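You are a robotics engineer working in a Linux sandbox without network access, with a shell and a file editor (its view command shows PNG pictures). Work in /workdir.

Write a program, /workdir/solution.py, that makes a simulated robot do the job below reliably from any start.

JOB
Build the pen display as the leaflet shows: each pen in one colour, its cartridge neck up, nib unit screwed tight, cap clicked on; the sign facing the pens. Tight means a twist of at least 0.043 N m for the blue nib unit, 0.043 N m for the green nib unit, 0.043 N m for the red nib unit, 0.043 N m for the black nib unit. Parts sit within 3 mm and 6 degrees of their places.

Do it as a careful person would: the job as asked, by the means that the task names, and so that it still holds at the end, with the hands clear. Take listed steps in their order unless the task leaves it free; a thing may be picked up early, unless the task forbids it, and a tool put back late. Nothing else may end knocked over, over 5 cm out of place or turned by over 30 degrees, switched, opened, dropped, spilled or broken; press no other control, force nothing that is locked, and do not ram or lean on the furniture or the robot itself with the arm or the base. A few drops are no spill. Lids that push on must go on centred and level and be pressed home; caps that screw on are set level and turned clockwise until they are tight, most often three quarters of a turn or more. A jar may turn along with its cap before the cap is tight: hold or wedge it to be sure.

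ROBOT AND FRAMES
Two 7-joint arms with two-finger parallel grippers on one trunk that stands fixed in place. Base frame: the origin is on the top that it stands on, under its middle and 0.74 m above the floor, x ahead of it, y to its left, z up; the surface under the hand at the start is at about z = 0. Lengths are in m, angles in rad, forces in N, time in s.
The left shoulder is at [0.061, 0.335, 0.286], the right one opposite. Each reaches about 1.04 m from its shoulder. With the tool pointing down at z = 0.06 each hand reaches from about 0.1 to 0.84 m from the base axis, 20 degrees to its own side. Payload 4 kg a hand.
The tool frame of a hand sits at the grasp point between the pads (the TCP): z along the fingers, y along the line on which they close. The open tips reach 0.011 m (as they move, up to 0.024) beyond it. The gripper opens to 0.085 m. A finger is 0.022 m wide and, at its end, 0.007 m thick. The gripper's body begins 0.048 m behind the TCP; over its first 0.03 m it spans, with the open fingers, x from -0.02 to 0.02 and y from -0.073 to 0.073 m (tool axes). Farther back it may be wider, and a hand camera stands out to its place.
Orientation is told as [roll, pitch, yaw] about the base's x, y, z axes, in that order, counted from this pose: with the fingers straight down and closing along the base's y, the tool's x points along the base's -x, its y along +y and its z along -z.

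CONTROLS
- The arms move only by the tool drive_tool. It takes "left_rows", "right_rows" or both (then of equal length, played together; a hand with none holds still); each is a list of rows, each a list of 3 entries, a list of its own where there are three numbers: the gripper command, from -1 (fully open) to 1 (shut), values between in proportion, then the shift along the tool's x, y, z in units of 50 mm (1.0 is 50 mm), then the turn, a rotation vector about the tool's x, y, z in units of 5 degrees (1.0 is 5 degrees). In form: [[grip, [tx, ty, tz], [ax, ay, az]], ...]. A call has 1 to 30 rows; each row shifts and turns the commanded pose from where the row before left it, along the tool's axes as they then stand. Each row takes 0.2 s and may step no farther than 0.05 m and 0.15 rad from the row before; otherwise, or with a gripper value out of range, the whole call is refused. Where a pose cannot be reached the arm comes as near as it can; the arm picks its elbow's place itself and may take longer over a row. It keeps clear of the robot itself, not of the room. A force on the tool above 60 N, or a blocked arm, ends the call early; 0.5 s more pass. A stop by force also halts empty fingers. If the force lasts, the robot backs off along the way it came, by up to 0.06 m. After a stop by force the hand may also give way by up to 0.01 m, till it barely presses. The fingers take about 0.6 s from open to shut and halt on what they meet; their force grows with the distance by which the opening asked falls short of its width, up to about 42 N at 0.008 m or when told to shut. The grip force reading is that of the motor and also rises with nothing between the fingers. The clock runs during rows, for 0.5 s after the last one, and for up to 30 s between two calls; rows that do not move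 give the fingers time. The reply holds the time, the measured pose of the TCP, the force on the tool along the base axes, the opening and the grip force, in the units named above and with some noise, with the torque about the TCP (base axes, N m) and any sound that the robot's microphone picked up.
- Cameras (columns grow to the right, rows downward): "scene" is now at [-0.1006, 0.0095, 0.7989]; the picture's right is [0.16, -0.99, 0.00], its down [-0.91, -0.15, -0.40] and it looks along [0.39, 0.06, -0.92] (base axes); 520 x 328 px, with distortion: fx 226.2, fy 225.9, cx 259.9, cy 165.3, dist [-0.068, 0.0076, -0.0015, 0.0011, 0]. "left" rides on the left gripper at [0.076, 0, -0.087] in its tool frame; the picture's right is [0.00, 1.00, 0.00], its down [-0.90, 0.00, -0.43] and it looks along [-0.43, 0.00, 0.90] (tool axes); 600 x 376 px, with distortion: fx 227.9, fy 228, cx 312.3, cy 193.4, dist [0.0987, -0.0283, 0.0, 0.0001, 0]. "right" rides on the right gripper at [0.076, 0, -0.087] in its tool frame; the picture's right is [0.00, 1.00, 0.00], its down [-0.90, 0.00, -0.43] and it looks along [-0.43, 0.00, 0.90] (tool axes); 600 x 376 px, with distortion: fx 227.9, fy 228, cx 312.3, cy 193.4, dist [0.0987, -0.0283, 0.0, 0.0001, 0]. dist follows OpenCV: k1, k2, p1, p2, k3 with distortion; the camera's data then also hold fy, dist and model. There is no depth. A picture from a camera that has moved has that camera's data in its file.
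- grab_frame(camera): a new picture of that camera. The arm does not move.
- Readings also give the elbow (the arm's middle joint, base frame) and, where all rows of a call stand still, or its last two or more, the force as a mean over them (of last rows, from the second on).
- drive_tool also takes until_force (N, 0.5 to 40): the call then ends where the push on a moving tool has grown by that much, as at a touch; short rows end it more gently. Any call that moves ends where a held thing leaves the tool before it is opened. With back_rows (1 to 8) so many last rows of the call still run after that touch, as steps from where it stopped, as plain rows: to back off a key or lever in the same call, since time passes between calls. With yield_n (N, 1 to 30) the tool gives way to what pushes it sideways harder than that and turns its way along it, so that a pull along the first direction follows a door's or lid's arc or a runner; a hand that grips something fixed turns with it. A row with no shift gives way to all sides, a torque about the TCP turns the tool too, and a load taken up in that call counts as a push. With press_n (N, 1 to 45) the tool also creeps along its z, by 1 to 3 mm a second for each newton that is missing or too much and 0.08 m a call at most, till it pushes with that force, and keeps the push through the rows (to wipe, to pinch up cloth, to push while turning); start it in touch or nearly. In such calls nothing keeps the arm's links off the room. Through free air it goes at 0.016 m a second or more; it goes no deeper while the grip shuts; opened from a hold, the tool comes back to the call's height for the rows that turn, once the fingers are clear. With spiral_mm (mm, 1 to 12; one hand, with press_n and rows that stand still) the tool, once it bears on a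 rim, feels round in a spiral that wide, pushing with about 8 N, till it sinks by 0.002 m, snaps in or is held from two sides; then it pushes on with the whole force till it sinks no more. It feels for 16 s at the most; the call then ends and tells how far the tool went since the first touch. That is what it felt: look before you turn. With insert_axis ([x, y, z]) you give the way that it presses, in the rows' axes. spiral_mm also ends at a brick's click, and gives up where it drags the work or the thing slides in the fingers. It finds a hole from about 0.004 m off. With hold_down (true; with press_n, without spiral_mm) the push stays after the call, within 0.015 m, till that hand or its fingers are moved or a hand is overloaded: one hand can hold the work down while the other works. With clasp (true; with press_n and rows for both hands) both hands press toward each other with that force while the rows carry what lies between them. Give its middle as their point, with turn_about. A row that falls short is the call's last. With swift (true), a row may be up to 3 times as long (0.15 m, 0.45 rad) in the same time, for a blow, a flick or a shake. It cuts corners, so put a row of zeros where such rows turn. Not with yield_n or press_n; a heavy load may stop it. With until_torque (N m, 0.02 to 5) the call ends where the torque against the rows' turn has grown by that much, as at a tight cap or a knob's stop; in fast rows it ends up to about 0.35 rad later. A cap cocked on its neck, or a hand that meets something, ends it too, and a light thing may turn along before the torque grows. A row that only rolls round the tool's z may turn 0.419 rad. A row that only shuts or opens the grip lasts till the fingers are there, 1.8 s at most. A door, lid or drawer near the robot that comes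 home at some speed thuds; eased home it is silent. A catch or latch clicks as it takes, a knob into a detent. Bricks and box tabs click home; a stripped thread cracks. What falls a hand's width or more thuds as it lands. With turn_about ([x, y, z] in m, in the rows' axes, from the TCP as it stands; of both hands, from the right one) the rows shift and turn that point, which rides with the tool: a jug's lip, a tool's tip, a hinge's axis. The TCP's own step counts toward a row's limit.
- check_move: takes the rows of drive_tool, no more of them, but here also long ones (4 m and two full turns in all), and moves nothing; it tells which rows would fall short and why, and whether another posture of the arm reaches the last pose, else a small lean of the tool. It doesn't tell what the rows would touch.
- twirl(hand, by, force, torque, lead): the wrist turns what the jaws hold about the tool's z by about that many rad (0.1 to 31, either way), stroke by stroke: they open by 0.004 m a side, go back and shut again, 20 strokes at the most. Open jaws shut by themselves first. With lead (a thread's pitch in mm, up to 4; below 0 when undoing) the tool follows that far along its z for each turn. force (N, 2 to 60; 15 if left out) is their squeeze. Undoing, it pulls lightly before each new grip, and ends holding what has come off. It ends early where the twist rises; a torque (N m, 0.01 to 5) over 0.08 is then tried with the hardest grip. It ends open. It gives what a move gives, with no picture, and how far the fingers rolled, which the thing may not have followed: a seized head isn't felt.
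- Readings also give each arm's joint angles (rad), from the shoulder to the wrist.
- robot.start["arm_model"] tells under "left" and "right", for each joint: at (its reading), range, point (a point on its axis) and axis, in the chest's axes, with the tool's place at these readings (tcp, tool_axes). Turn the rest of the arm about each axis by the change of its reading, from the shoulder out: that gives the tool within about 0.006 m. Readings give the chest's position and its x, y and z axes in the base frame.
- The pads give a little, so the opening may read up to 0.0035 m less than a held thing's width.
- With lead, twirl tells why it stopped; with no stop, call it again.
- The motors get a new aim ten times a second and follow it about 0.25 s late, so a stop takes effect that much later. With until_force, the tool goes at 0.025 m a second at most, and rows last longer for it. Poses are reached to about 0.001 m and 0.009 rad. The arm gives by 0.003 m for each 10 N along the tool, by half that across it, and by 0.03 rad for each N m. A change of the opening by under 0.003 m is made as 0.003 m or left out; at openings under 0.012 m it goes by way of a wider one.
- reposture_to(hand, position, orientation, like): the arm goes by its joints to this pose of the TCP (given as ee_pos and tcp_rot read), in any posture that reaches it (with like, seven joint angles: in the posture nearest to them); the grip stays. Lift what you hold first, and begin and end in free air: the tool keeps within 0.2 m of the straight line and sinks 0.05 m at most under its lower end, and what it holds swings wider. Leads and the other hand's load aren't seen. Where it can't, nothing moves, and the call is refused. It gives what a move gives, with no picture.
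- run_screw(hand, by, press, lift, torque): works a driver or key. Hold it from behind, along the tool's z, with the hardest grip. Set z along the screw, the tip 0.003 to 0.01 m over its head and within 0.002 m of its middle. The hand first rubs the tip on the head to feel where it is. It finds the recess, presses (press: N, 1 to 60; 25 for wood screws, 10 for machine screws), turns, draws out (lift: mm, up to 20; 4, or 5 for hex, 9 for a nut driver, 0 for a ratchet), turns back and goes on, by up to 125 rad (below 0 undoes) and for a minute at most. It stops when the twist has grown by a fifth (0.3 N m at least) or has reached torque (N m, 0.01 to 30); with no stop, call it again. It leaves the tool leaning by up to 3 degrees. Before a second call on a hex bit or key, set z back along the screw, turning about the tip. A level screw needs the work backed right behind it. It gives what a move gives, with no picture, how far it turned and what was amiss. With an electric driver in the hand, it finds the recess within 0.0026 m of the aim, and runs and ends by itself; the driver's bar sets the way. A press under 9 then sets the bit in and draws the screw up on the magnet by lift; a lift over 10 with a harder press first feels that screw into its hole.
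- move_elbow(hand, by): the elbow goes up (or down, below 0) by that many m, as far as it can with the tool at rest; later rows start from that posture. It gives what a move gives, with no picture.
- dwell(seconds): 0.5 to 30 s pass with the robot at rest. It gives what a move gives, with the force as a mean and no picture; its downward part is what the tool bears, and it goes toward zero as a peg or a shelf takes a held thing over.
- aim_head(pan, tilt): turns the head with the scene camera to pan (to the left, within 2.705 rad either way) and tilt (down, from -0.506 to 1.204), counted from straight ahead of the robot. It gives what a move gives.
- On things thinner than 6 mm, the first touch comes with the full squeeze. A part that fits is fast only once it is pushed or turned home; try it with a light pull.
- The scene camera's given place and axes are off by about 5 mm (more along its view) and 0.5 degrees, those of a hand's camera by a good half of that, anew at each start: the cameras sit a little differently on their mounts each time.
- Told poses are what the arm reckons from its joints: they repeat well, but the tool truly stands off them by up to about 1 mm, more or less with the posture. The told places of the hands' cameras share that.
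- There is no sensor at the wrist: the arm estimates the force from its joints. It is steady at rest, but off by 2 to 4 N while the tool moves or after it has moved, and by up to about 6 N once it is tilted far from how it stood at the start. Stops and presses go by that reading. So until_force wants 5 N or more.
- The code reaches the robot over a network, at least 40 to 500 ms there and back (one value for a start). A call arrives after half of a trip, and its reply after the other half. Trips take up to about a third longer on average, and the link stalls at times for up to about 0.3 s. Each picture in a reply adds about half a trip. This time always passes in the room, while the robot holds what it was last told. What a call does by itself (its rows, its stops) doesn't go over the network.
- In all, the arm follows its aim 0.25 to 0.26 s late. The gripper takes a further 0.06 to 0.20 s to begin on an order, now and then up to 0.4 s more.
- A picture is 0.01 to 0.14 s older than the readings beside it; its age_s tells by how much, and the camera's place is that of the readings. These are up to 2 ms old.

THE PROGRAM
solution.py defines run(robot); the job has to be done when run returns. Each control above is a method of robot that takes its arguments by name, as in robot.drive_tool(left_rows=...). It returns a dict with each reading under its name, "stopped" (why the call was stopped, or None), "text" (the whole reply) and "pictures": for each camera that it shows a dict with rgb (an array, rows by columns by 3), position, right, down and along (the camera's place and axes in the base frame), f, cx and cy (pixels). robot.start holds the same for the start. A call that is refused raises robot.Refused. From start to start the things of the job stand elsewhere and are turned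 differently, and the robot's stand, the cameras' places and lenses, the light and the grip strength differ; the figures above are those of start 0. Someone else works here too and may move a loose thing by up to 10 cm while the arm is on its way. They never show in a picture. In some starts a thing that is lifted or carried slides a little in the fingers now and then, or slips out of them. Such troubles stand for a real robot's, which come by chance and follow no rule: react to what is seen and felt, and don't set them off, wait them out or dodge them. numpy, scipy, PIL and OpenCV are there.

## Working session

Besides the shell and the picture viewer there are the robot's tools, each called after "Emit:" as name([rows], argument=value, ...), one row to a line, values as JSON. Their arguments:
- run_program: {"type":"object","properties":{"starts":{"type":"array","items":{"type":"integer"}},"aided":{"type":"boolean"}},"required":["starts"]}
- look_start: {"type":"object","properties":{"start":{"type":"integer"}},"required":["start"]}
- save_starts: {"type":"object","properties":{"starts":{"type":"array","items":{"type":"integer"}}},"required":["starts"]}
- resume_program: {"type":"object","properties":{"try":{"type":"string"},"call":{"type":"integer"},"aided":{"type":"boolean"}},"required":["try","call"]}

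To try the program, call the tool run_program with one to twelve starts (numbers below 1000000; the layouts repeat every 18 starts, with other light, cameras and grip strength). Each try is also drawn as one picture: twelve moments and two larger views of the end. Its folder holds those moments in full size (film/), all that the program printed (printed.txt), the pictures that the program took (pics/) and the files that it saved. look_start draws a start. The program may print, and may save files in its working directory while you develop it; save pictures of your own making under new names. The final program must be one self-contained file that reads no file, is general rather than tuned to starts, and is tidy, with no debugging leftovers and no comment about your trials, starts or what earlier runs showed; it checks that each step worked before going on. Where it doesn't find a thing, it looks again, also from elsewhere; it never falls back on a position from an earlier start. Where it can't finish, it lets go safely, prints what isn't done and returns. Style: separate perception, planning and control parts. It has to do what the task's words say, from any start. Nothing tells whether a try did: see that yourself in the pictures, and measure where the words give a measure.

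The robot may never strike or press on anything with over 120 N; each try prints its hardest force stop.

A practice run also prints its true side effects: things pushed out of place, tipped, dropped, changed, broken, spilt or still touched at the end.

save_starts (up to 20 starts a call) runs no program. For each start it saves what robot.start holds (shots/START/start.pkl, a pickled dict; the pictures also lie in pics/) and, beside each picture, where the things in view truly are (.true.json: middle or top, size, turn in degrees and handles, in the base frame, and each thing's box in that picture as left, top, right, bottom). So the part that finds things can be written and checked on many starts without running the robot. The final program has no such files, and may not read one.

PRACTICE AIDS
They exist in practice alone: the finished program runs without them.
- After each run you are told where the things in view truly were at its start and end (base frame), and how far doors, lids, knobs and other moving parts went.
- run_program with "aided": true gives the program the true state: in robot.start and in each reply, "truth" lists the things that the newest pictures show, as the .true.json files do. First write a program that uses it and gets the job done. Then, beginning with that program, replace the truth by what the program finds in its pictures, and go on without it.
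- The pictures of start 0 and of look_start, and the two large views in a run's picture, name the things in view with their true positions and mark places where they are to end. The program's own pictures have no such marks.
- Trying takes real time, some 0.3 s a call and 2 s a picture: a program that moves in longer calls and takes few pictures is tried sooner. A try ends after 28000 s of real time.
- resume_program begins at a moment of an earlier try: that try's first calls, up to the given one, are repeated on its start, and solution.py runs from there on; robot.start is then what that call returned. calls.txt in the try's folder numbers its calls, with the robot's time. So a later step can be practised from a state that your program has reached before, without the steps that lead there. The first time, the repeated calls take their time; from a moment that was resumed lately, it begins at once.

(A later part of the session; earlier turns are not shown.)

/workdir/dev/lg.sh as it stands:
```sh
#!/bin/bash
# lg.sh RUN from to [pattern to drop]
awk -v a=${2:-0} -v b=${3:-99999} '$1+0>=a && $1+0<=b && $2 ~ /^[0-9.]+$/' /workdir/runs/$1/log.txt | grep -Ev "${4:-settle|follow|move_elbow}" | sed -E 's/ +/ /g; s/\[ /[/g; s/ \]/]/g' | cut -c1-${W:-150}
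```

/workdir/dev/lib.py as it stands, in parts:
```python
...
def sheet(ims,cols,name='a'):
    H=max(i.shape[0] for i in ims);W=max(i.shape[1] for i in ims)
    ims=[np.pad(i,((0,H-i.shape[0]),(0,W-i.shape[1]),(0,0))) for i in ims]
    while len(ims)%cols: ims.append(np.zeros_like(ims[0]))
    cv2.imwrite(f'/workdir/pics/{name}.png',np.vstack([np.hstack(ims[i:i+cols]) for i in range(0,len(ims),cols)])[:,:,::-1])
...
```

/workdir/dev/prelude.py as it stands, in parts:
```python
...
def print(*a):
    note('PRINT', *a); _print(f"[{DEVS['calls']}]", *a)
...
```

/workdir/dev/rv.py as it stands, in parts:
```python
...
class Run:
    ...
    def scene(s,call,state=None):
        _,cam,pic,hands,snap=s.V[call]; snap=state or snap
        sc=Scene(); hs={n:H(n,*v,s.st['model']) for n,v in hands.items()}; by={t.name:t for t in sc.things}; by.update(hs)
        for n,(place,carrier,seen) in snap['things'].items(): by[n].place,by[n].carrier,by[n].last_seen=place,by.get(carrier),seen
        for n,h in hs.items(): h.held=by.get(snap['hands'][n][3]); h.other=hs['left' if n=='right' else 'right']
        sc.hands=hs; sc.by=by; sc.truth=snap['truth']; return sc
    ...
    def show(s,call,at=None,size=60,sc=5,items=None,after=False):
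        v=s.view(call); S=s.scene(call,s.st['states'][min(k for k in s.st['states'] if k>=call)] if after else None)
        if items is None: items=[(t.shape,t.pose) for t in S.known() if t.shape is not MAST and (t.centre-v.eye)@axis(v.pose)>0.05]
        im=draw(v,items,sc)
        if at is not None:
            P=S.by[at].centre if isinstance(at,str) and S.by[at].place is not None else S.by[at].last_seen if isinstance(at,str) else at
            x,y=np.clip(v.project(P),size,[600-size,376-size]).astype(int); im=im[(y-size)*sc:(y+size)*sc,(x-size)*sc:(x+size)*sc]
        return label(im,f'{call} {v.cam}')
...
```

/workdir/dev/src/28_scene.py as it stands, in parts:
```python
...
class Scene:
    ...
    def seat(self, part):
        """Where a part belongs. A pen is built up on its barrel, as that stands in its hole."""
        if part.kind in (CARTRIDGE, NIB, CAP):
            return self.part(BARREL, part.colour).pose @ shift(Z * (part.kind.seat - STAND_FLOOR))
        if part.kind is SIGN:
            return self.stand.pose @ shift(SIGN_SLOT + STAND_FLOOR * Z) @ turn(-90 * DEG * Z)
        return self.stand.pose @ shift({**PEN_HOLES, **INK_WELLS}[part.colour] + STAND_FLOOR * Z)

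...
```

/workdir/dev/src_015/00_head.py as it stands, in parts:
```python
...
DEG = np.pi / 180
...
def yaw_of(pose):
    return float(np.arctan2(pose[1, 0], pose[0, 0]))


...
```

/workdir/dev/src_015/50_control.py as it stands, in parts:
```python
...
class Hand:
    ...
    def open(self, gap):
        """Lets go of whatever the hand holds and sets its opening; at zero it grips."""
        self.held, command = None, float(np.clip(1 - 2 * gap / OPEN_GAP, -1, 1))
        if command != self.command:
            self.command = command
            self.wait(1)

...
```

View /workdir/pics/a.png

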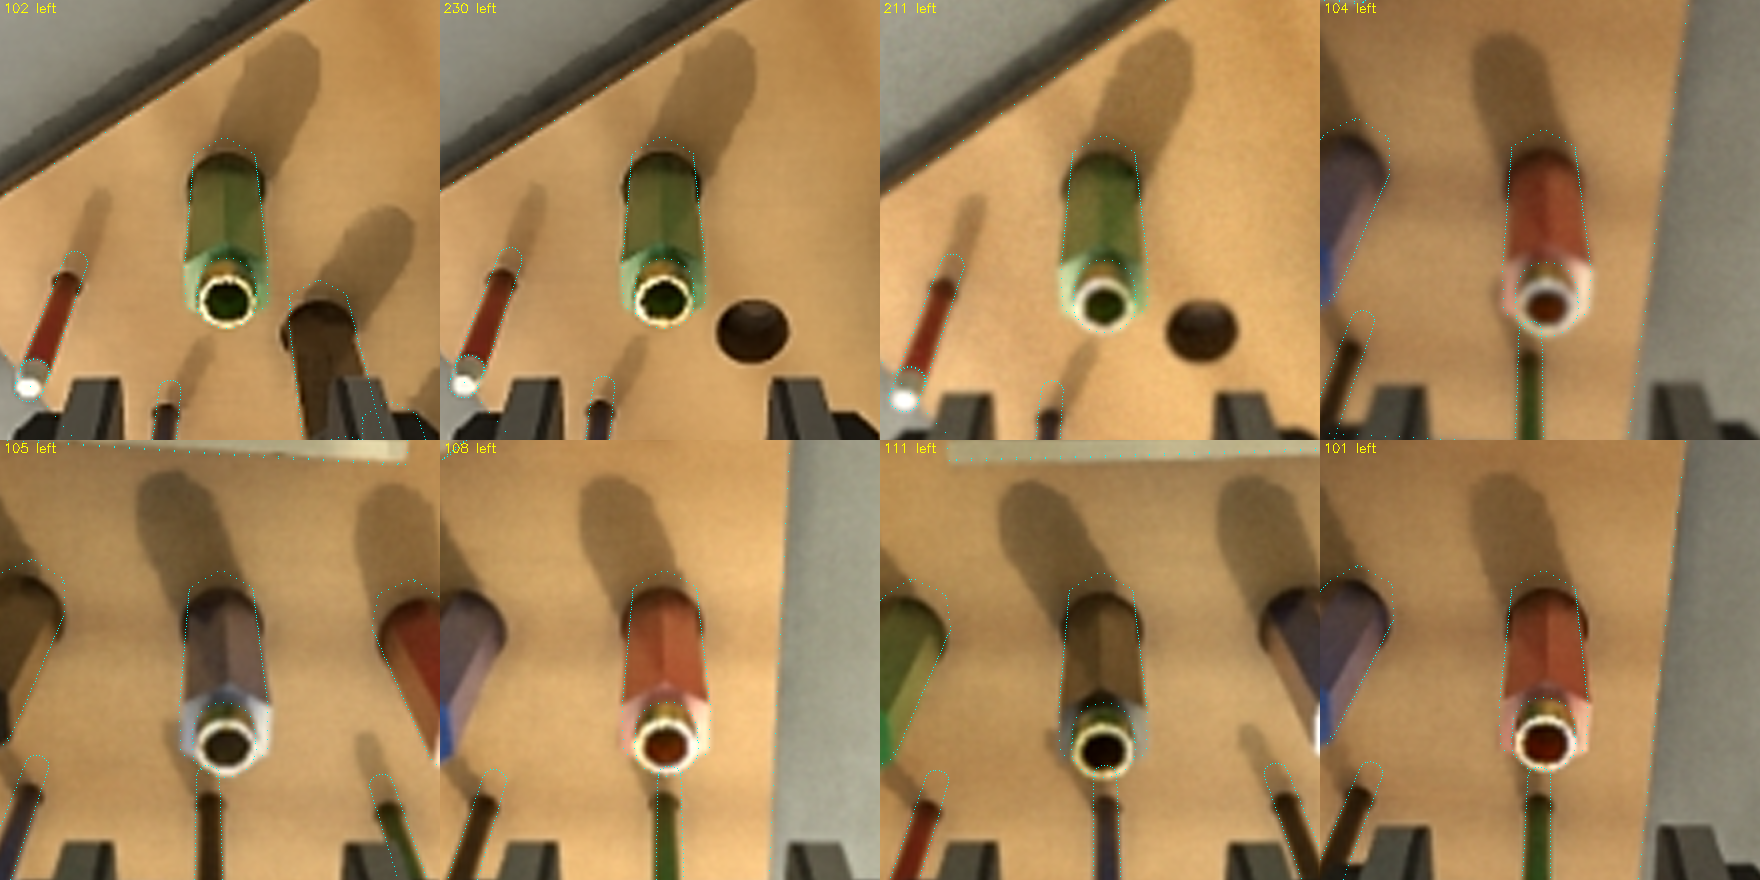

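```bash
cd /workdir && export OMP_NUM_THREADS=1 OPENBLAS_NUM_THREADS=1; W=140 dev/lg.sh 016_start10 1305 1405 'settle|move_elbow'; W=140 dev/lg.sh 016_start2 1225 1300 'settle|move_elbow|follow'
```

```text
1308 2701.6 follow rack 1.00 [-0.55 0.85 0.52]
1308 2701.6 confirm teal sign 0.72 True at [392.98 178.01 62.53] tilt 0 err [-0.02 -1.99 1.53] tt 0
1308 2701.6 take teal sign left 0.01 4.00 0.00 17.00
1314 2710.4 shut 2.90 3.00 [-0.38 -0.19 0.48]
1315 2712.0 == teal sign 2
1319 2719.7 inspect teal sign 0.63 d[2.55 0.42 1.66] r[-0.45 0.17 0.1]
1322 2724.2 inspect2 0.62 d[-0. 0.17 -0.01] r[-0.6 0. 0.] d[0.02 0. -0.3] r[-0. 0. -0.18]
1327 2737.0 follow stand 0.93 [0.14 0.91 -0.49]
1327 2737.0 hover left [0.94 0.34 -0.44]
1327 2737.0 own view 0.01 [1.36 -18.84] d[15.61 1.19 -1.34] r[-0.44 13.07 -0.13]
1331 2747.7 inspect teal sign 0.61 d[-6.48 0.46 5.63] r[-0.13 -2.87 -0.04]
1334 2752.2 inspect2 0.59 d[0. -0.99 -0.] r[-0.03 0. -0.] d[-0.06 0. -0.13] r[0.04 -0.06 -0.72]
1339 2765.3 follow stand 0.99 [-0.14 0.12 -0.33]
1339 2765.3 hover left [-0.04 -0. 0.19]
1339 2765.3 own view 0.33 [1.92 6.38] d[-5.92 1.75 -0.15] r[-0.46 -2.3 0.3]
1344 2770.6 lowered teal sign [0. 0. 0.] [0.9 -0.45 21.66]
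1345 2787.9 spiral [-1.2 -0.15 13.46]
1346 2788.9 PRINT Setback: the teal sign did not go in.
1346 2788.9 == teal sign 3
1350 2798.6 inspect teal sign 0.62 d[-15.25 1.27 -4.09] r[-0.95 -9.08 0.1]
1353 2802.9 inspect2 0.63 d[0. 0.37 -0.] r[-0.42 -0. -0.09] d[0.12 0. -2.13] r[-0.13 0.09 0.59]
1359 2818.3 follow stand 1.00 [-0.16 -0.28 -0.19]
1359 2818.3 hover left [-0.02 -0.39 0.16]
1359 2818.3 own view 0.09 [1.07 1.53] d[-1.56 1. 0.] r[-0.38 -0.24 0.23]
1363 2828.1 inspect teal sign 0.63 d[-0.09 -0.08 0.31] r[-0.16 0.43 -0.1]
1366 2832.4 inspect2 0.66 d[0. -0.1 -0.] r[-0.19 0. -0.04] d[0.59 0. -0.78] r[0.03 0.63 -0.15]
1371 2845.1 follow stand 0.99 [0.04 -0.02 -0.31]
1371 2845.1 hover left [-0.14 0.28 -0.19]
1371 2845.1 own view 0.11 [1.23 1.88] d[-1.88 1.14 -0.03] r[-0.54 -0.35 0.4]
1376 2850.4 lowered teal sign [0. 0. 0.] [-0.68 0.21 21.59]
1377 2854.3 ! left drive_tool stopped in row 2 (left hand): it sank and bears again, or is held from two sides; the commanded pose is now th
1377 2854.3 spiral [-0.08 0.31 -0.31]
1379 2857.2 == check 4
1390 2879.6 follow stand 0.93 [0.36 -0.81 0.18]
1390 2879.6 seated teal sign 0.17 [-0.42 -1.06 18.01] 0.57
1390 2879.6 == teal sign 5
1230 2444.0 shut 2.80 3.00 [-0.44 0.46 0.64]
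1231 2445.7 == teal sign 2
1235 2453.4 inspect teal sign 0.65 d[-2.45 0.03 0.61] r[-0.04 -0.08 0.1]
1238 2457.6 inspect2 0.28 d[0. 0.46 0.] r[0. -0. -0.] d[-0.72 -11.99 13.74] r[6.34 0.36 2.24]
1243 2470.5 hover left [0.85 0.52 -0.4]
1243 2470.5 own view 0.09 [4.82 -7.16] d[5.96 4.45 -0.14] r[-2.34 6.76 -0.17]
1247 2480.7 inspect teal sign 0.58 d[0.64 3.19 0.03] r[-0.74 0.07 -0.19]
1250 2484.9 inspect2 0.31 d[0. -3.6 0.] r[0. -0. 0.] d[-1.32 20.51 4.65] r[-12.03 -0.36 1.35]
1255 2497.8 hover left [0.03 0.15 1.02]
1255 2497.8 own view 0.05 [-0.38 -0.48] d[0.43 -0.33 -0.01] r[0.14 0.13 -0.32]
1260 2502.8 lowered teal sign [0. 0. 0.] [-0.18 -0.5 21.91]
1261 2520.0 spiral [0.02 -2.3 21.31]
1262 2521.0 PRINT Setback: the teal sign did not go in.
1262 2521.0 == teal sign 3
1266 2530.1 inspect teal sign 0.59 d[-1.91 -1.27 -0.75] r[0.28 0.46 -0.52]
1269 2534.3 inspect2 0.44 d[0. -2.57 -0.01] r[0.9 -0. 0.03] d[-2.91 -10.89 -5.6] r[6.82 -2.01 -2.19]
1275 2549.9 hover left [0.11 -0.08 -1.13]
1275 2549.9 own view 0.12 [1.26 10.41] d[-9.54 1.15 0.02] r[-0.26 -2.83 0.21]
1279 2559.9 inspect teal sign 0.64 d[-2.55 0.2 -0.12] r[-0.18 -0.92 0.33]
1282 2564.2 inspect2 0.26 d[0. 0.89 0.] r[0. 0. 0.] d[-0.69 -12.34 15.21] r[6.48 0.46 2.08]
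1287 2576.9 hover left [-0.04 -0.13 0.61]
1287 2576.9 own view -0.01 [5.81 -20.11] d[17.28 5.37 -1.23] r[-3.7 12.47 0.32]
1292 2581.5 lowered teal sign [0. 0. 0.] [-0.15 -0.61 26.31]
1293 2598.7 spiral [3.95 -2.61 25.01]
1294 2599.5 PRINT Setback: the teal sign did not go in.
1294 2599.5 == teal sign 4
1298 2608.6 inspect teal sign 0.53 d[-1.06 2.15 4.51] r[-0.57 -0.79 0.36]
```

```bash
cd /workdir && export OMP_NUM_THREADS=1 OPENBLAS_NUM_THREADS=1; python - <<'E'
exec(open('/workdir/dev/rv.py').read().split("if __name__")[0])
ims=[]
for n,cs in (('10',(1319,1322,1327,1331,1339,1371)),('2',(1235,1238,1243,1255,1269,1287))):
    r=Run('016_start'+n)
    for c in cs: ims.append(r.show(c,'teal sign',size=110,sc=2))
sheet(ims,6)
r=Run('016_start10'); ks=[k for k in sorted(r.V) if 1379<k<1420]; print(ks)
S=r.scene(ks[0]); sg=S.by['teal sign']
sheet([r.show(k,sg.centre,size=110,sc=2,items=[(sg.shape,S.seat(sg))]) for k in ks[:6]],3,'b')
E
```

```text
[1384, 1387, 1390, 1394, 1398, 1402, 1406, 1412, 1415, 1419]
```

View /workdir/pics/a.png

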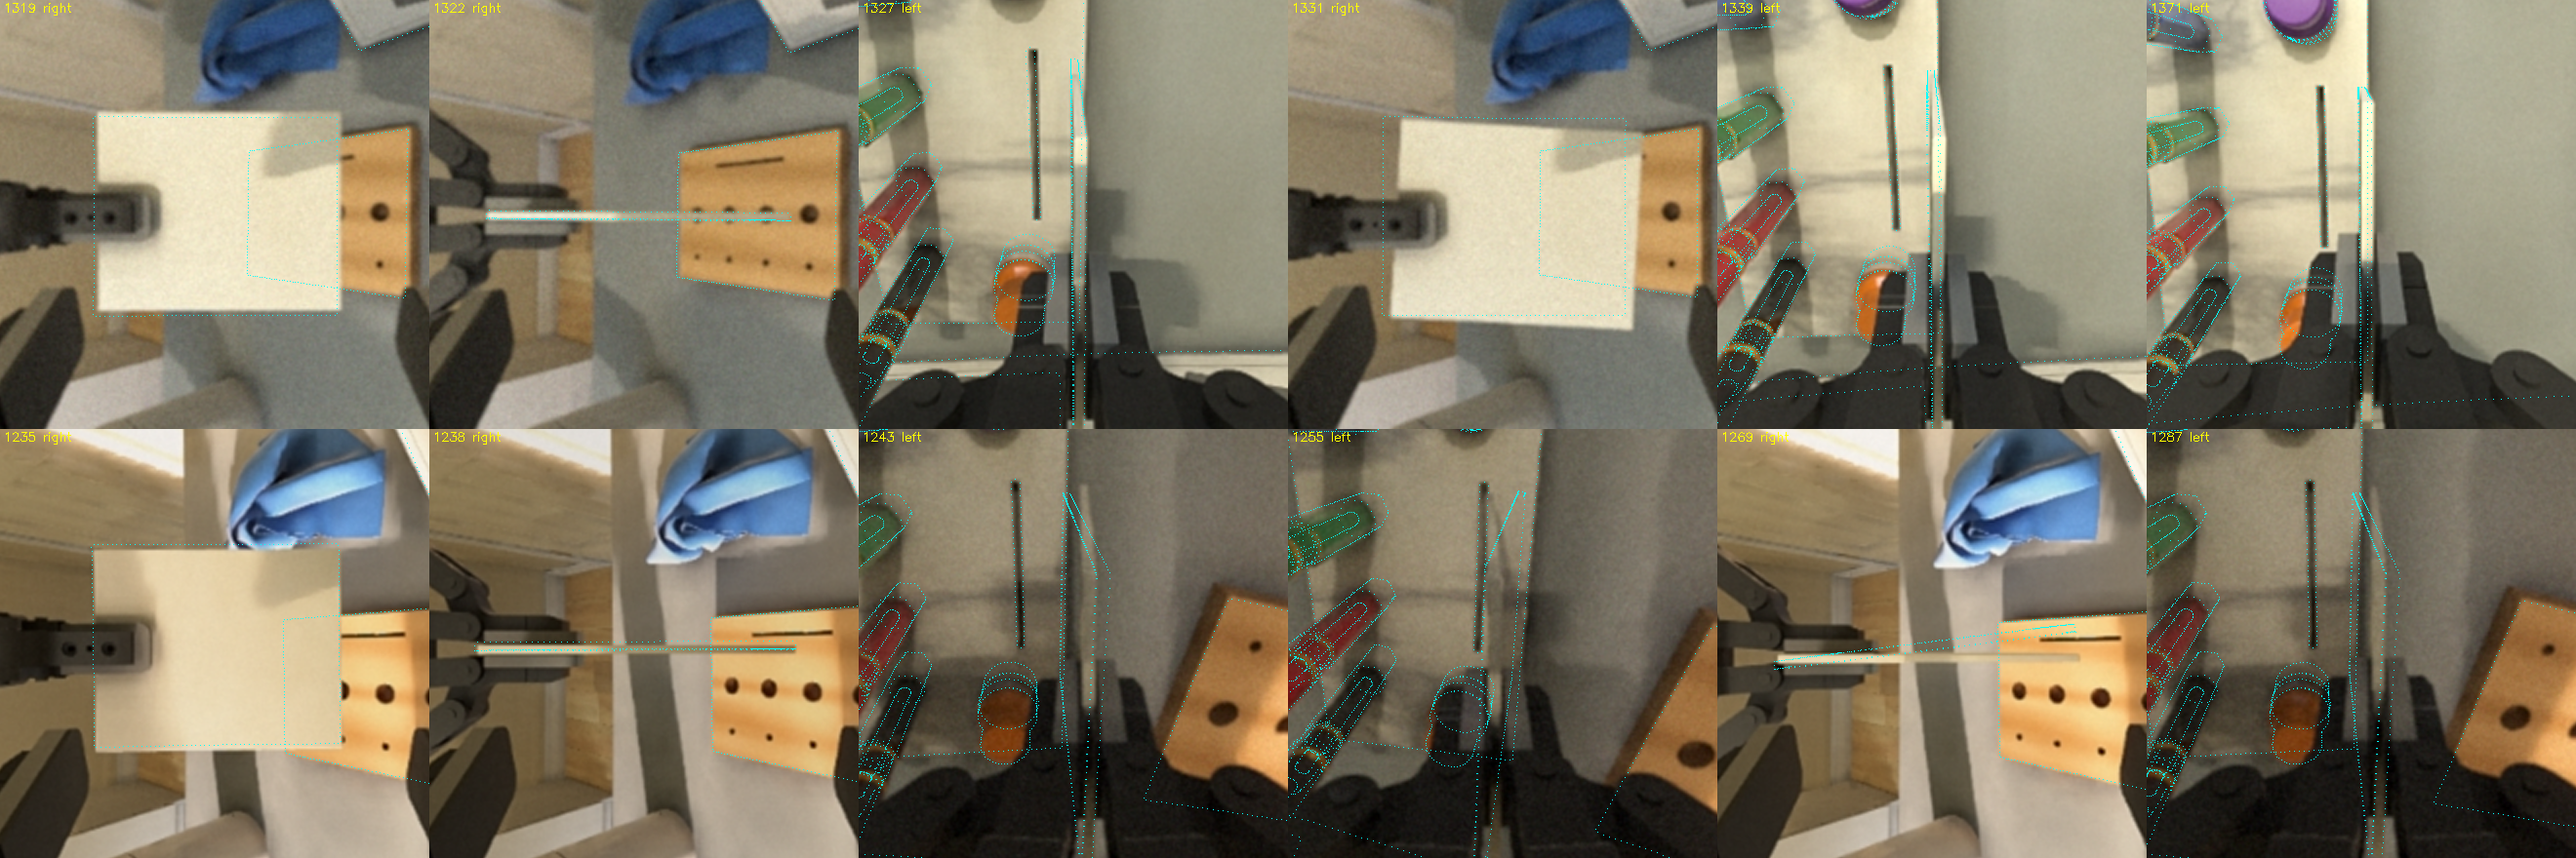

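View /workdir/pics/b.png

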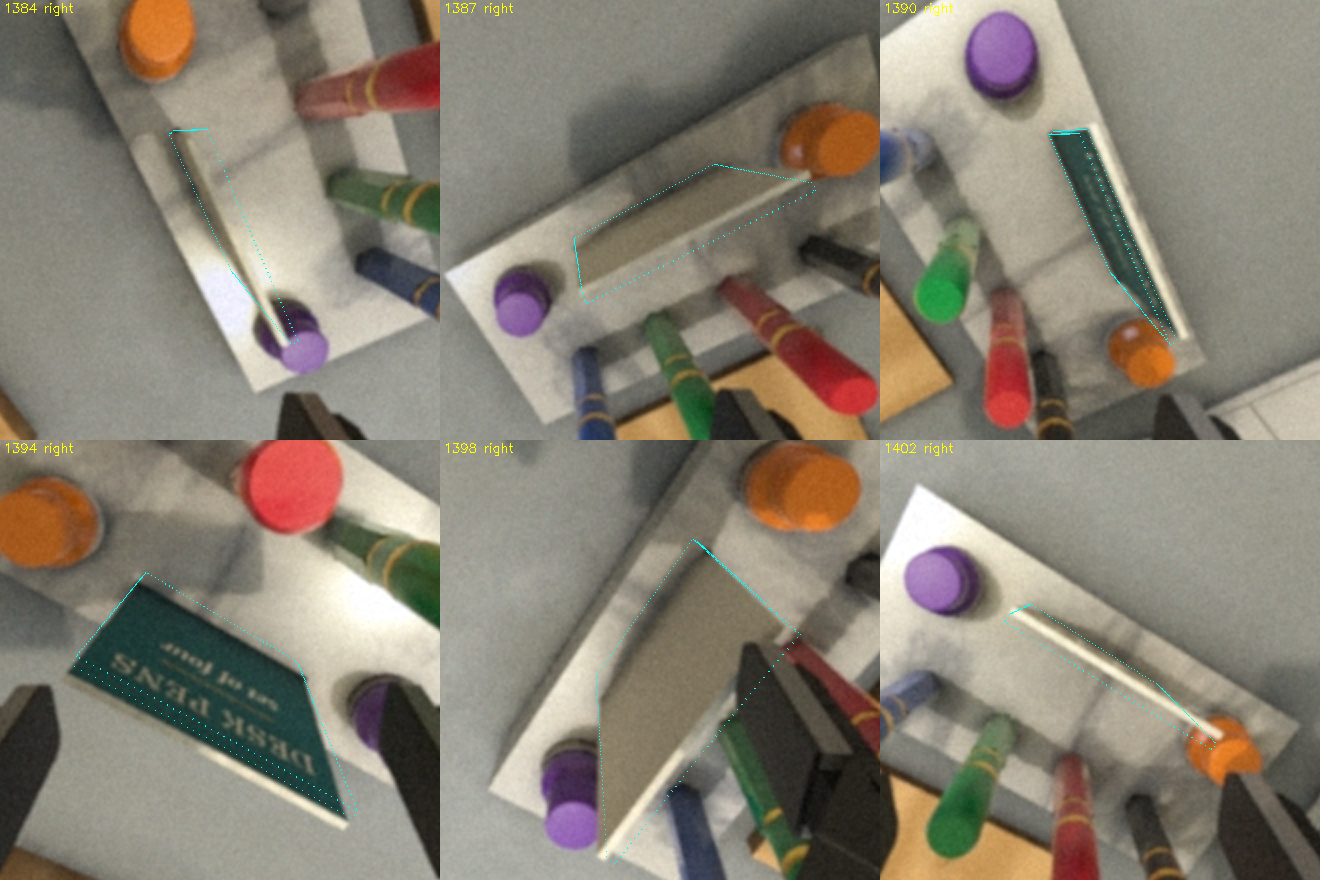

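```bash
cd /workdir && grep -v "^ *$" runs/006_start0/printed.txt | grep -iv "^[a-z_0-9]* *\[" | cut -c1-300 | head -20; echo; W=140 dev/lg.sh 016_start12 134 215 'move_elbow|settle'
```

```text
 136 318.2 follow rack 1.00 [-1.17 -0.77 0.47]
 136 318.2 confirm blue barrel 0.41 True at [335.08 294.88 49.99] tilt 1 err [-1.92 -0.12 0.99] tt 0
 137 321.4 take blue barrel left 0.37 4.00 0.00 31.00
 143 331.6 shut 18.20 17.00 [0.28 -0.33 0.51]
 144 334.2 == blue barrel 2
 148 341.9 inspect blue barrel 0.71 d[1.55 0.01 0.94] r[0. 1.3 0.02]
 151 347.3 inspect2 0.75 d[-0. 0.08 -0.] r[-0.16 0. 0.] d[1.96 0. 0.21] r[-0. -0.16 -0.01]
 155 356.6 follow stand 0.99 [0.39 -0.79 1.2]
 155 356.6 hover left [-0.08 -0.45 1.34]
 155 356.6 own view 0.58 [-0.18 -0.13] d[-0.18 -0.16 0.67] r[-0.14 1.17 -0.03]
 160 364.6 lowered blue barrel [0. 0. 0.] [-0.22 -0.53 20.55]
 161 382.1 spiral [-0.62 -1.13 19.15]
 162 383.4 PRINT Setback: the blue barrel did not go in.
 162 383.4 == blue barrel 3
 166 391.6 inspect blue barrel 0.55 d[0.13 0.17 0.25] r[-0.03 1.17 0.01]
 169 397.0 inspect2 0.77 d[0. -0.05 -0.] r[0.26 -0. 0.01] d[0.45 0. 0.33] r[0. 0.68 -0.]
 173 407.0 follow stand 0.99 [-0.02 0.06 1.16]
 173 407.0 hover left [0.04 -0.17 -0.08]
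 173 407.0 own view 0.55 [-0.45 1.83] d[-1.73 -0.38 0.33] r[0.21 -0.04 -0.13]
 178 415.3 lowered blue barrel [0. 0. 0.] [-0.61 -0.09 19.17]
 179 432.7 spiral [-1.01 0.31 18.77]
 180 434.2 PRINT Setback: the blue barrel did not go in.
 180 434.2 == blue barrel 4
 185 445.5 inspect blue barrel 0.53 d[0.12 0.23 -0.16] r[-0.05 0.62 -0.]
 188 451.0 inspect2 0.77 d[0. 0.62 -0.] r[0.03 -0. 0.] d[0.67 0. 0.16] r[-0. 0.5 0.02]
 192 460.6 follow stand 0.99 [0.12 -0.08 0.98]
 192 460.6 hover left [0.06 0.18 -0.15]
 192 460.6 own view 0.18 [-0.34 1.04] d[-1.05 -0.28 0.32] r[0.08 0.24 0.03]
 197 472.8 inspect blue barrel 0.56 d[0.53 0.05 4.72] r[0.02 1.3 0.01]
 200 479.0 inspect2 0.74 d[0. 1.01 -0.02] r[-1.29 0. -0.1] d[0.22 0. 0.27] r[-0.01 0.7 0.16]
 204 488.4 follow stand 0.99 [0.01 0.15 1.15]
 204 488.4 hover left [0.07 -0.01 0.14]
 204 488.4 own view 0.57 [0.12 0.17] d[-0.26 0.09 0.25] r[-0.29 0.66 -0.2]
 209 495.8 lowered blue barrel [0. 0. 0.] [0.59 -0.02 19.8]
 210 513.3 spiral [-0.11 0.38 18.4]
 211 514.6 PRINT Setback: the blue barrel did not go in.
 211 514.6 == blue barrel 5
```

```bash
cd /workdir && export OMP_NUM_THREADS=1 OPENBLAS_NUM_THREADS=1; for f in runs/016_*/log.txt; do echo -n "$(echo $f | cut -d/ -f2): "; awk '/take .* barrel/{t=1} /shut/&&t{printf "%s ",$4; t=0}' $f; echo; done; python - <<'E'
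exec(open('/workdir/dev/rv.py').read().split("if __name__")[0])
r=Run('016_start12')
ims=[r.show(c,'blue barrel',size=60,sc=4) for c in (136,148,151,155,173,192)]
sheet(ims,3)
E
```

```text
016_start1: 
016_start10: 17.30 17.30 17.30 17.30 
016_start11: 17.30 17.30 17.30 16.70 
016_start12: 17.30 18.20 
016_start2: 17.30 16.80 17.30 17.30 
016_start3: 17.30 16.70 16.70 16.70 
016_start4: 17.00 16.70 16.70 
016_start5: 17.30 16.70 17.30 16.70 
016_start6: 17.00 16.70 17.00 16.70 
016_start7: 17.00 17.00 17.00 
016_start8: 
016_start9: 17.00 16.70 17.00 17.00 
```

View /workdir/pics/a.png

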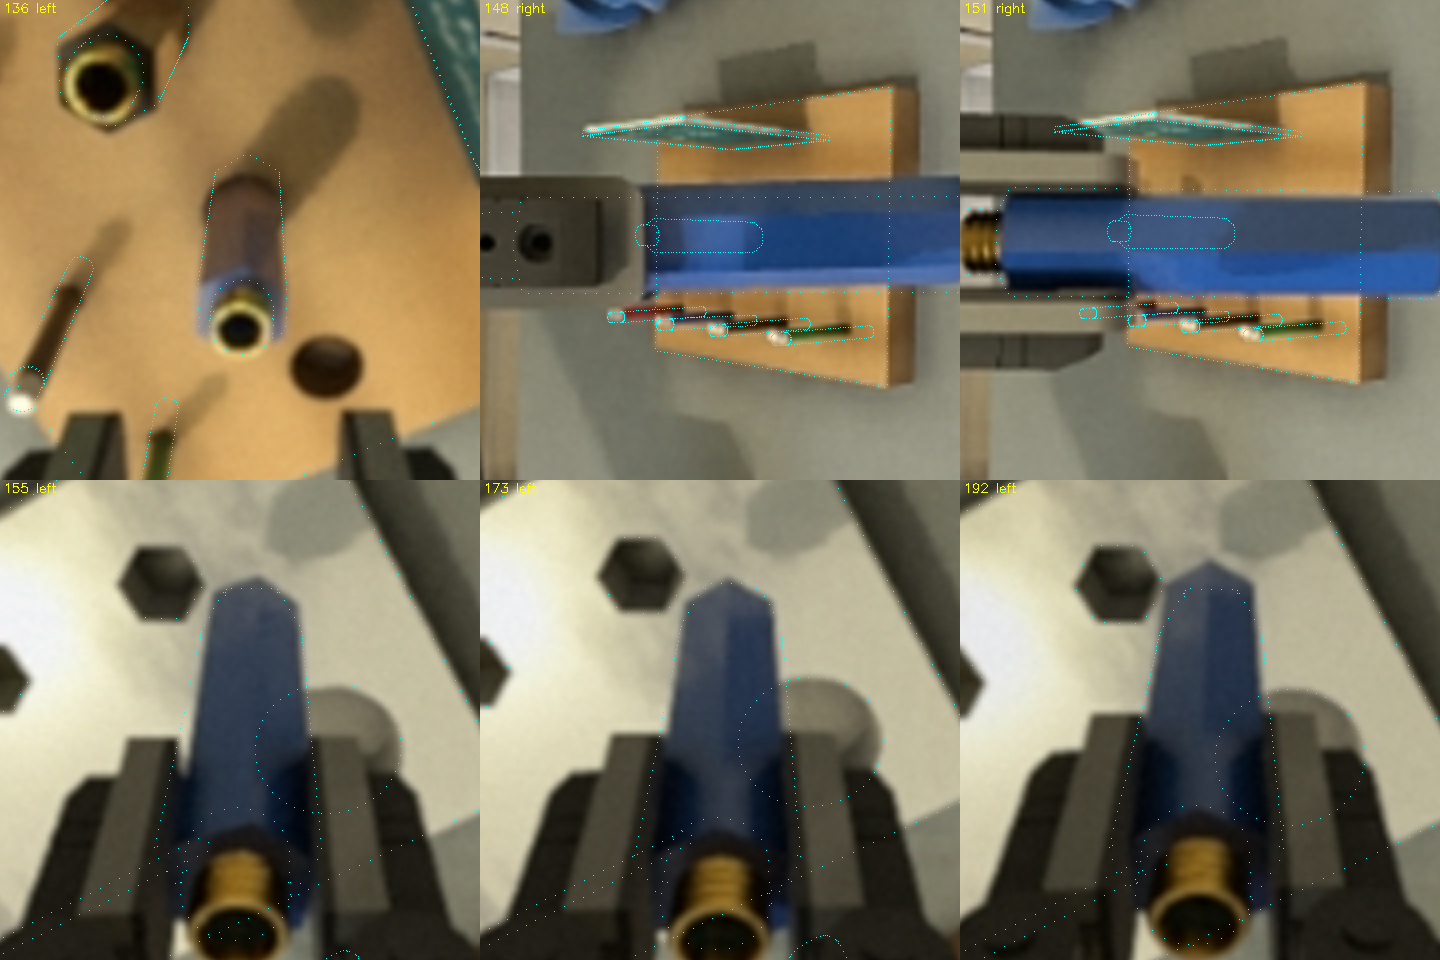

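```bash
cd /workdir && export OMP_NUM_THREADS=1 OPENBLAS_NUM_THREADS=1; python - <<'E'
exec(open('/workdir/dev/rv.py').read().split("if __name__")[0])
r=Run('016_start12')
for k in sorted(r.V):
    if 60<k<160:
        t=r.V[k][4]['truth']; S=r.scene(k); b=S.by['blue barrel']
        print(k,t.get('blue pen barrel',{}).get('centre'),t.get('blue pen barrel',{}).get('yaw'), None if b.place is None else (b.centre*1000,round(yaw_of(b.pose)/DEG)), round(yaw_of(r.V[k][3]['left'][0])/DEG))
E
W=140 dev/lg.sh 016_start12 0 136 'move_elbow|settle|found'
```

```text
63 [0.337, 0.295, 0.049] -91.0 None -150
67 [0.337, 0.295, 0.049] -91.0 None 90
71 [0.337, 0.295, 0.049] -91.0 None 90
74 [0.337, 0.295, 0.049] -91.0 None -30
77 [0.337, 0.295, 0.049] -91.0 None -120
81 [0.337, 0.295, 0.049] -91.0 (array([336.44, 295.07,  49.99]), -87) 30
84 [0.337, 0.295, 0.049] -91.0 (array([336.44, 295.07,  49.99]), -87) 30
88 [0.337, 0.295, 0.049] -91.0 (array([336.44, 295.07,  49.99]), -87) 30
92 [0.337, 0.295, 0.049] -91.0 (array([336.44, 295.07,  49.99]), -87) 30
95 [0.337, 0.295, 0.049] -91.0 (array([336.44, 295.07,  49.99]), -87) 30
99 [0.337, 0.295, 0.049] -91.0 (array([336.44, 295.07,  49.99]), -87) 30
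104 [0.337, 0.295, 0.049] -91.0 (array([336.44, 295.07,  49.99]), -87) 57
115 [0.337, 0.295, 0.049] -91.0 (array([335.79, 295.28,  50.06]), -87) 0
118 [0.337, 0.295, 0.049] -91.0 (array([335.79, 295.28,  50.06]), -87) 90
122 [0.337, 0.295, 0.049] -91.0 (array([335.79, 295.28,  50.06]), -87) 76
133 [0.337, 0.295, 0.049] -91.0 (array([335.79, 295.28,  50.06]), -87) 60
136 [0.337, 0.295, 0.049] -91.0 (array([337.06, 296.12,  50.1 ]), -87) 62
148 [0.332, 0.03, 0.29] -103.0 (array([330.  ,  30.95, 290.53]), -51) 0
151 [0.33, 0.031, 0.289] -7.0 (array([329.6 ,  30.04, 289.41]), 22) 90
155 [0.393, 0.04, 0.103] -52.0 (array([393.51,  41.23, 103.75]), -13) 47
 52 116.1 calibrate 4 4 0.29 [0.55 0.77 2.72]
 67 152.2 calibrate 4 4 0.41 [4.28 2.71 4.39]
 77 183.5 follow rack 0.87 [0.24 0.14 0.32]
 99 231.5 follow stand 1.00 [0.81 -1.25 0.05]
 99 231.5 follow peg board 0.75 [-0.69 -0.84 -0.25]
 99 231.5 follow tray 0.53 [0.18 -0.26 -1.7]
 99 231.5 == red barrel 1
 104 261.4 follow rack 1.00 [-0.66 0.23 0.4]
 104 261.4 confirm red barrel 0.43 True at [335.03 244.67 49.2] tilt 0 err [-0.97 -0.33 0.2] tt 0
 104 261.4 take red barrel left 0.03 4.00 0.00 31.00
 110 272.0 shut 17.30 17.00 [-0.01 -0.4 -0.07]
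 111 273.9 == red barrel 2
 115 282.0 inspect red barrel 0.77 d[1.3 -0.02 0.1] r[0.06 0.58 -0.01]
 118 287.7 inspect2 0.77 d[-0. 0.67 -0.] r[-0.65 0. 0.] d[0.47 0. 0.61] r[-0. -0.39 -0.04]
 122 295.2 follow stand 1.00 [-1.02 1.39 0.22]
 122 295.2 hover left [-0.97 0.65 0.46]
 122 295.2 own view 0.69 [0.55 0.83] d[-0.98 0.42 0.6] r[-0.35 0.25 0.08]
 127 304.4 lowered red barrel [0. 0. 0.] [0.15 -0.11 -0.55]
 129 307.5 == green barrel 1
 133 313.6 follow rack 1.00 [1.34 0.85 0.44]
 133 313.6 confirm green barrel 0.20 False at [338.15 394.31 49.23] tilt 0 err [-0.85 -0.69 0.23] tt 0
 133 313.6 PRINT Setback: the green barrel was not where it had been seen.
 133 313.6 == blue barrel 1
 136 318.2 follow rack 1.00 [-1.17 -0.77 0.47]
 136 318.2 confirm blue barrel 0.41 True at [335.08 294.88 49.99] tilt 1 err [-1.92 -0.12 0.99] tt 0
```

```bash
cd /workdir && W=125 dev/lg.sh 016_start5 570 830 'move_elbow|settle|follow|inspect|own|hover|barrel|twirl'
```

```text
 570 1161.8 == red nib unit 2
 577 1172.0 handover red nib unit 0.37 d[-0.72 0.31 -3.93] r[1.31 -20.73 -0.52]
 584 1181.4 PRINT Setback: the left hand met something on the way to the red nib unit.
 584 1181.4 == red nib unit 3
 594 1196.0 handover red nib unit 0.52 d[-0.25 -0.12 0.39] r[-0.09 0.78 0.3]
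 600 1203.3 PRINT Setback: the left hand met something on the way to the red nib unit.
 600 1203.3 == red nib unit 4
 609 1214.9 handover red nib unit 0.45 d[0.76 -0.21 0.14] r[-0.02 4.52 0.15]
 615 1223.4 shut 12.90 12.40 [-0.27 1.72 -0.]
 617 1226.0 == red nib unit 5
 635 1255.5 lowered red nib unit [0. 0. 0.] [0.63 -0.26 7.38]
 637 1258.7 == red nib unit 6
 650 1366.3 == green nib unit 1
 659 1385.0 confirm green nib unit 0.69 True at [240.95 -455.09 6.71] tilt 100 err [-1.05 -0.09 0.71] tt 99
 665 1397.7 drag green nib unit right True 6.10 [-10.51 -12.06 -0.] True [0.63 -0.71 1.91]
 667 1402.5 == green nib unit 2
 674 1410.9 confirm green nib unit 0.67 True at [241. -455.21 6.89] tilt 100 err [-1. -0.21 0.89] tt 99
 681 1424.3 drag green nib unit right True 6.07 [-10.69 -11.91 -0.] True [-0.46 -0.06 2.06]
 683 1428.9 == green nib unit 3
 690 1438.0 confirm green nib unit 0.67 True at [241.18 -454.2 5.87] tilt 102 err [-0.82 0.8 -0.13] tt 99
 697 1451.4 drag green nib unit right True 6.39 [-10.58 -12.01 -0.] False [-0.19 -0.35 4.66]
 698 1452.8 == green nib unit 4
 705 1463.5 confirm green nib unit 0.70 True at [241.8 -454.9 6.53] tilt 101 err [-0.2 1.1 0.53] tt 99
 710 1472.7 drag green nib unit right True 5.52 [-10.44 -12.12 -0.] False [-0.42 1.56 2.96]
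 711 1474.1 == green nib unit 5
 717 1482.5 confirm green nib unit 0.69 True at [241.21 -454.87 6.89] tilt 103 err [-0.79 1.13 0.89] tt 98
 722 1491.7 drag green nib unit right True 5.19 [-10.31 -12.23 -0.] False [-1.47 1.1 3.79]
 723 1493.1 == green nib unit 6
 729 1501.0 confirm green nib unit 0.69 True at [241.33 -454.97 6.27] tilt 104 err [-0.67 1.03 0.27] tt 98
 734 1510.4 drag green nib unit right True 5.49 [-10.85 -11.75 -0.] True [-0.28 0.87 2.91]
 736 1515.0 == green nib unit 7
 743 1524.7 confirm green nib unit 0.66 True at [241.39 -456.09 6.66] tilt 99 err [-0.61 -0.09 0.66] tt 99
 750 1537.3 drag green nib unit right False 6.38 [-16.8 -17.14 -0.] False [-0.24 -0.29 -0.09]
 752 1541.7 == green nib unit 8
 760 1553.6 confirm green nib unit 0.22 False at [237.2 -459.15 6.66] tilt 102 err [-4.8 -3.15 0.66] tt 99
 760 1553.6 PRINT Setback: the green nib unit was not where it had been seen.
 760 1553.6 == green nib unit 9
 774 1577.2 found green nib unit 0.66 at [241.19 -455.95 6.73] tilt 101 err [-0.81 0.05 0.73] tt 99
 774 1577.2 == green nib unit 10
 781 1593.7 confirm green nib unit 0.70 True at [241.27 -455.64 5.98] tilt 103 err [-0.73 0.36 -0.02] tt 99
 787 1603.1 drag green nib unit right False 5.80 [-16.83 -17.11 -0.] False [0.17 -0.17 -1.25]
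 789 1607.5 == green nib unit 11
 796 1616.4 confirm green nib unit 0.18 False at [237.37 -459.29 6.54] tilt 101 err [-4.63 -3.29 0.54] tt 99
 796 1616.4 PRINT Setback: the green nib unit was not where it had been seen.
 796 1616.4 == green nib unit 12
 810 1640.2 found green nib unit 0.65 at [240.98 -455.93 6.59] tilt 102 err [-1.02 0.07 0.59] tt 99
 810 1640.2 == green nib unit 13
 817 1657.0 confirm green nib unit 0.70 True at [241.12 -455.87 6.44] tilt 103 err [-0.88 0.13 0.44] tt 99
 822 1666.2 drag green nib unit right True 5.47 [-11.22 -11.4 -0.] False [0.2 0.08 2.72]
 823 1667.6 == green nib unit 14
 829 1679.4 confirm green nib unit 0.67 True at [241.07 -456.2 6.77] tilt 103 err [-0.93 0.8 0.77] tt 99
```

```bash
cd /workdir && export OMP_NUM_THREADS=1 OPENBLAS_NUM_THREADS=1; python - <<'E'
exec(open('/workdir/dev/rv.py').read().split("if __name__")[0])
ims=[]
r=Run('016_start5')
ims+=[r.show(c,'green nib unit',size=50,sc=4) for c in [k for k in sorted(r.V) if 650<k<675][:4]]
r=Run('016_start9')
ks=[k for k in sorted(r.V) if 560<k<835]; print(ks)
ims+=[r.show(c,np.array([.385,-.285,.006]),size=50,sc=4) for c in (ks[0],ks[1],ks[-2],ks[-1])]
sheet(ims,4)
E
W=125 dev/lg.sh 016_start9 560 835 'move_elbow|settle|follow|inspect|own|hover|barrel|twirl|==' | cut -c12-
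```

```text
[566, 582, 585, 596, 599, 604, 607, 611, 615, 622, 625, 638, 641, 646, 649, 652, 656, 661, 664, 670, 673, 684, 689, 695, 698, 705, 708, 713, 716, 719, 723, 727, 730, 741, 745, 758, 762, 775, 778, 783, 786, 790, 794, 798, 801, 812, 816, 829, 833]
 lowered blue nib unit [0. 0. 0.] [0.36 0.43 7.45]
 confirm green nib unit 0.42 True at [383.68 -289.17 5.08] tilt 102 err [-1.32 -0.17 -0.92] tt 99
 drag green nib unit right False 15.14 [3.39 47.88 -0.] False [-0.61 -0.28 -0.01]
 confirm green nib unit 0.09 False at [375.68 -243.2 11.36] tilt 85 err [-10.32 55.8 5.36] tt 98
 PRINT Setback: the green nib unit was not where it had been seen.
 found green nib unit 0.62 at [385.85 -298.55 5.97] tilt 101 err [-0.15 0.45 -0.03] tt 98
 confirm green nib unit 0.66 True at [384.99 -298.75 5.66] tilt 101 err [-1.01 0.25 -0.34] tt 98
 drag green nib unit left False 18.76 [3.75 47.85 -0.] False [-0.34 -0.66 -0.12]
 confirm green nib unit 0.18 False at [376.7 -267.64 12.89] tilt 81 err [-6.3 9.36 6.89] tt 99
 PRINT Setback: the green nib unit was not where it had been seen.
 found green nib unit 0.67 at [383.44 -277.09 5.88] tilt 101 err [0.44 -0.09 -0.12] tt 99
 confirm green nib unit 0.58 True at [382.73 -277.1 7.04] tilt 104 err [-0.27 -0.1 1.04] tt 99
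 PRINT Setback: the green nib unit called for another approach.
 confirm green nib unit 0.61 True at [383.17 -276.46 6.48] tilt 103 err [0.17 0.54 0.48] tt 99
 drag green nib unit right False 11.55 [3.35 19.72 -0.] False [0.52 -0.21 -0.75]
 confirm green nib unit 0.49 True at [383.57 -277.13 5.87] tilt 101 err [0.57 -0.13 -0.13] tt 99
 PRINT Setback: the green nib unit called for another approach.
 confirm green nib unit 0.56 True at [382.65 -277.57 6.24] tilt 102 err [-0.35 -0.57 0.24] tt 99
 PRINT Setback: the green nib unit called for another approach.
 confirm green nib unit 0.42 False at [383.03 -276.97 6.11] tilt 101 err [0.03 0.03 0.11] tt 99
 PRINT Setback: the green nib unit was not where it had been seen.
 found green nib unit 0.62 at [383.38 -277.22 6.1] tilt 102 err [0.38 -0.22 0.1] tt 99
 confirm green nib unit 0.64 True at [383.56 -276.85 6.2] tilt 102 err [0.56 0.15 0.2] tt 99
 drag green nib unit right False 11.32 [3.09 19.76 -0.] False [-0.52 -0.74 -0.58]
 confirm green nib unit 0.49 True at [383.1 -274.76 9.31] tilt 105 err [0.1 2.24 3.31] tt 99
 drag green nib unit right False 9.82 [3.07 19.76 -0.] False [-0.2 -0.04 0.07]
 confirm green nib unit 0.56 True at [383.4 -276.75 6.39] tilt 102 err [0.4 0.25 0.39] tt 99
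 drag green nib unit right False 11.87 [-1.16 31.98 -0.] False [0.66 -0.55 -0.83]
 confirm green nib unit 0.21 False at [375.28 -251.87 12.25] tilt 82 err [-7.72 24.13 6.25] tt 99
 PRINT Setback: the green nib unit was not where it had been seen.
 found green nib unit 0.62 at [383.42 -275.31 6.47] tilt 102 err [0.42 0.69 0.47] tt 99
 confirm green nib unit 0.64 True at [383.49 -274.82 6.8] tilt 103 err [0.49 1.18 0.8] tt 99
 drag green nib unit right False 9.26 [2.59 19.83 -0.] False [0.28 -0.27 -0.32]
 confirm green nib unit 0.57 True at [383.97 -275.4 6.16] tilt 101 err [0.97 0.6 0.16] tt 99
 drag green nib unit right False 10.15 [2.6 19.83 -0.] False [0.44 -0.46 -0.12]
 confirm green nib unit 0.49 True at [383.58 -274.23 5.55] tilt 101 err [0.58 -0.23 -0.45] tt 99
 PRINT Setback: the green nib unit called for another approach.
 PRINT Not done: blue nib unit, green nib unit, red nib unit, black nib unit, blue cap, green cap, red cap, black 
 real 2798.53 cpu 440.80
```

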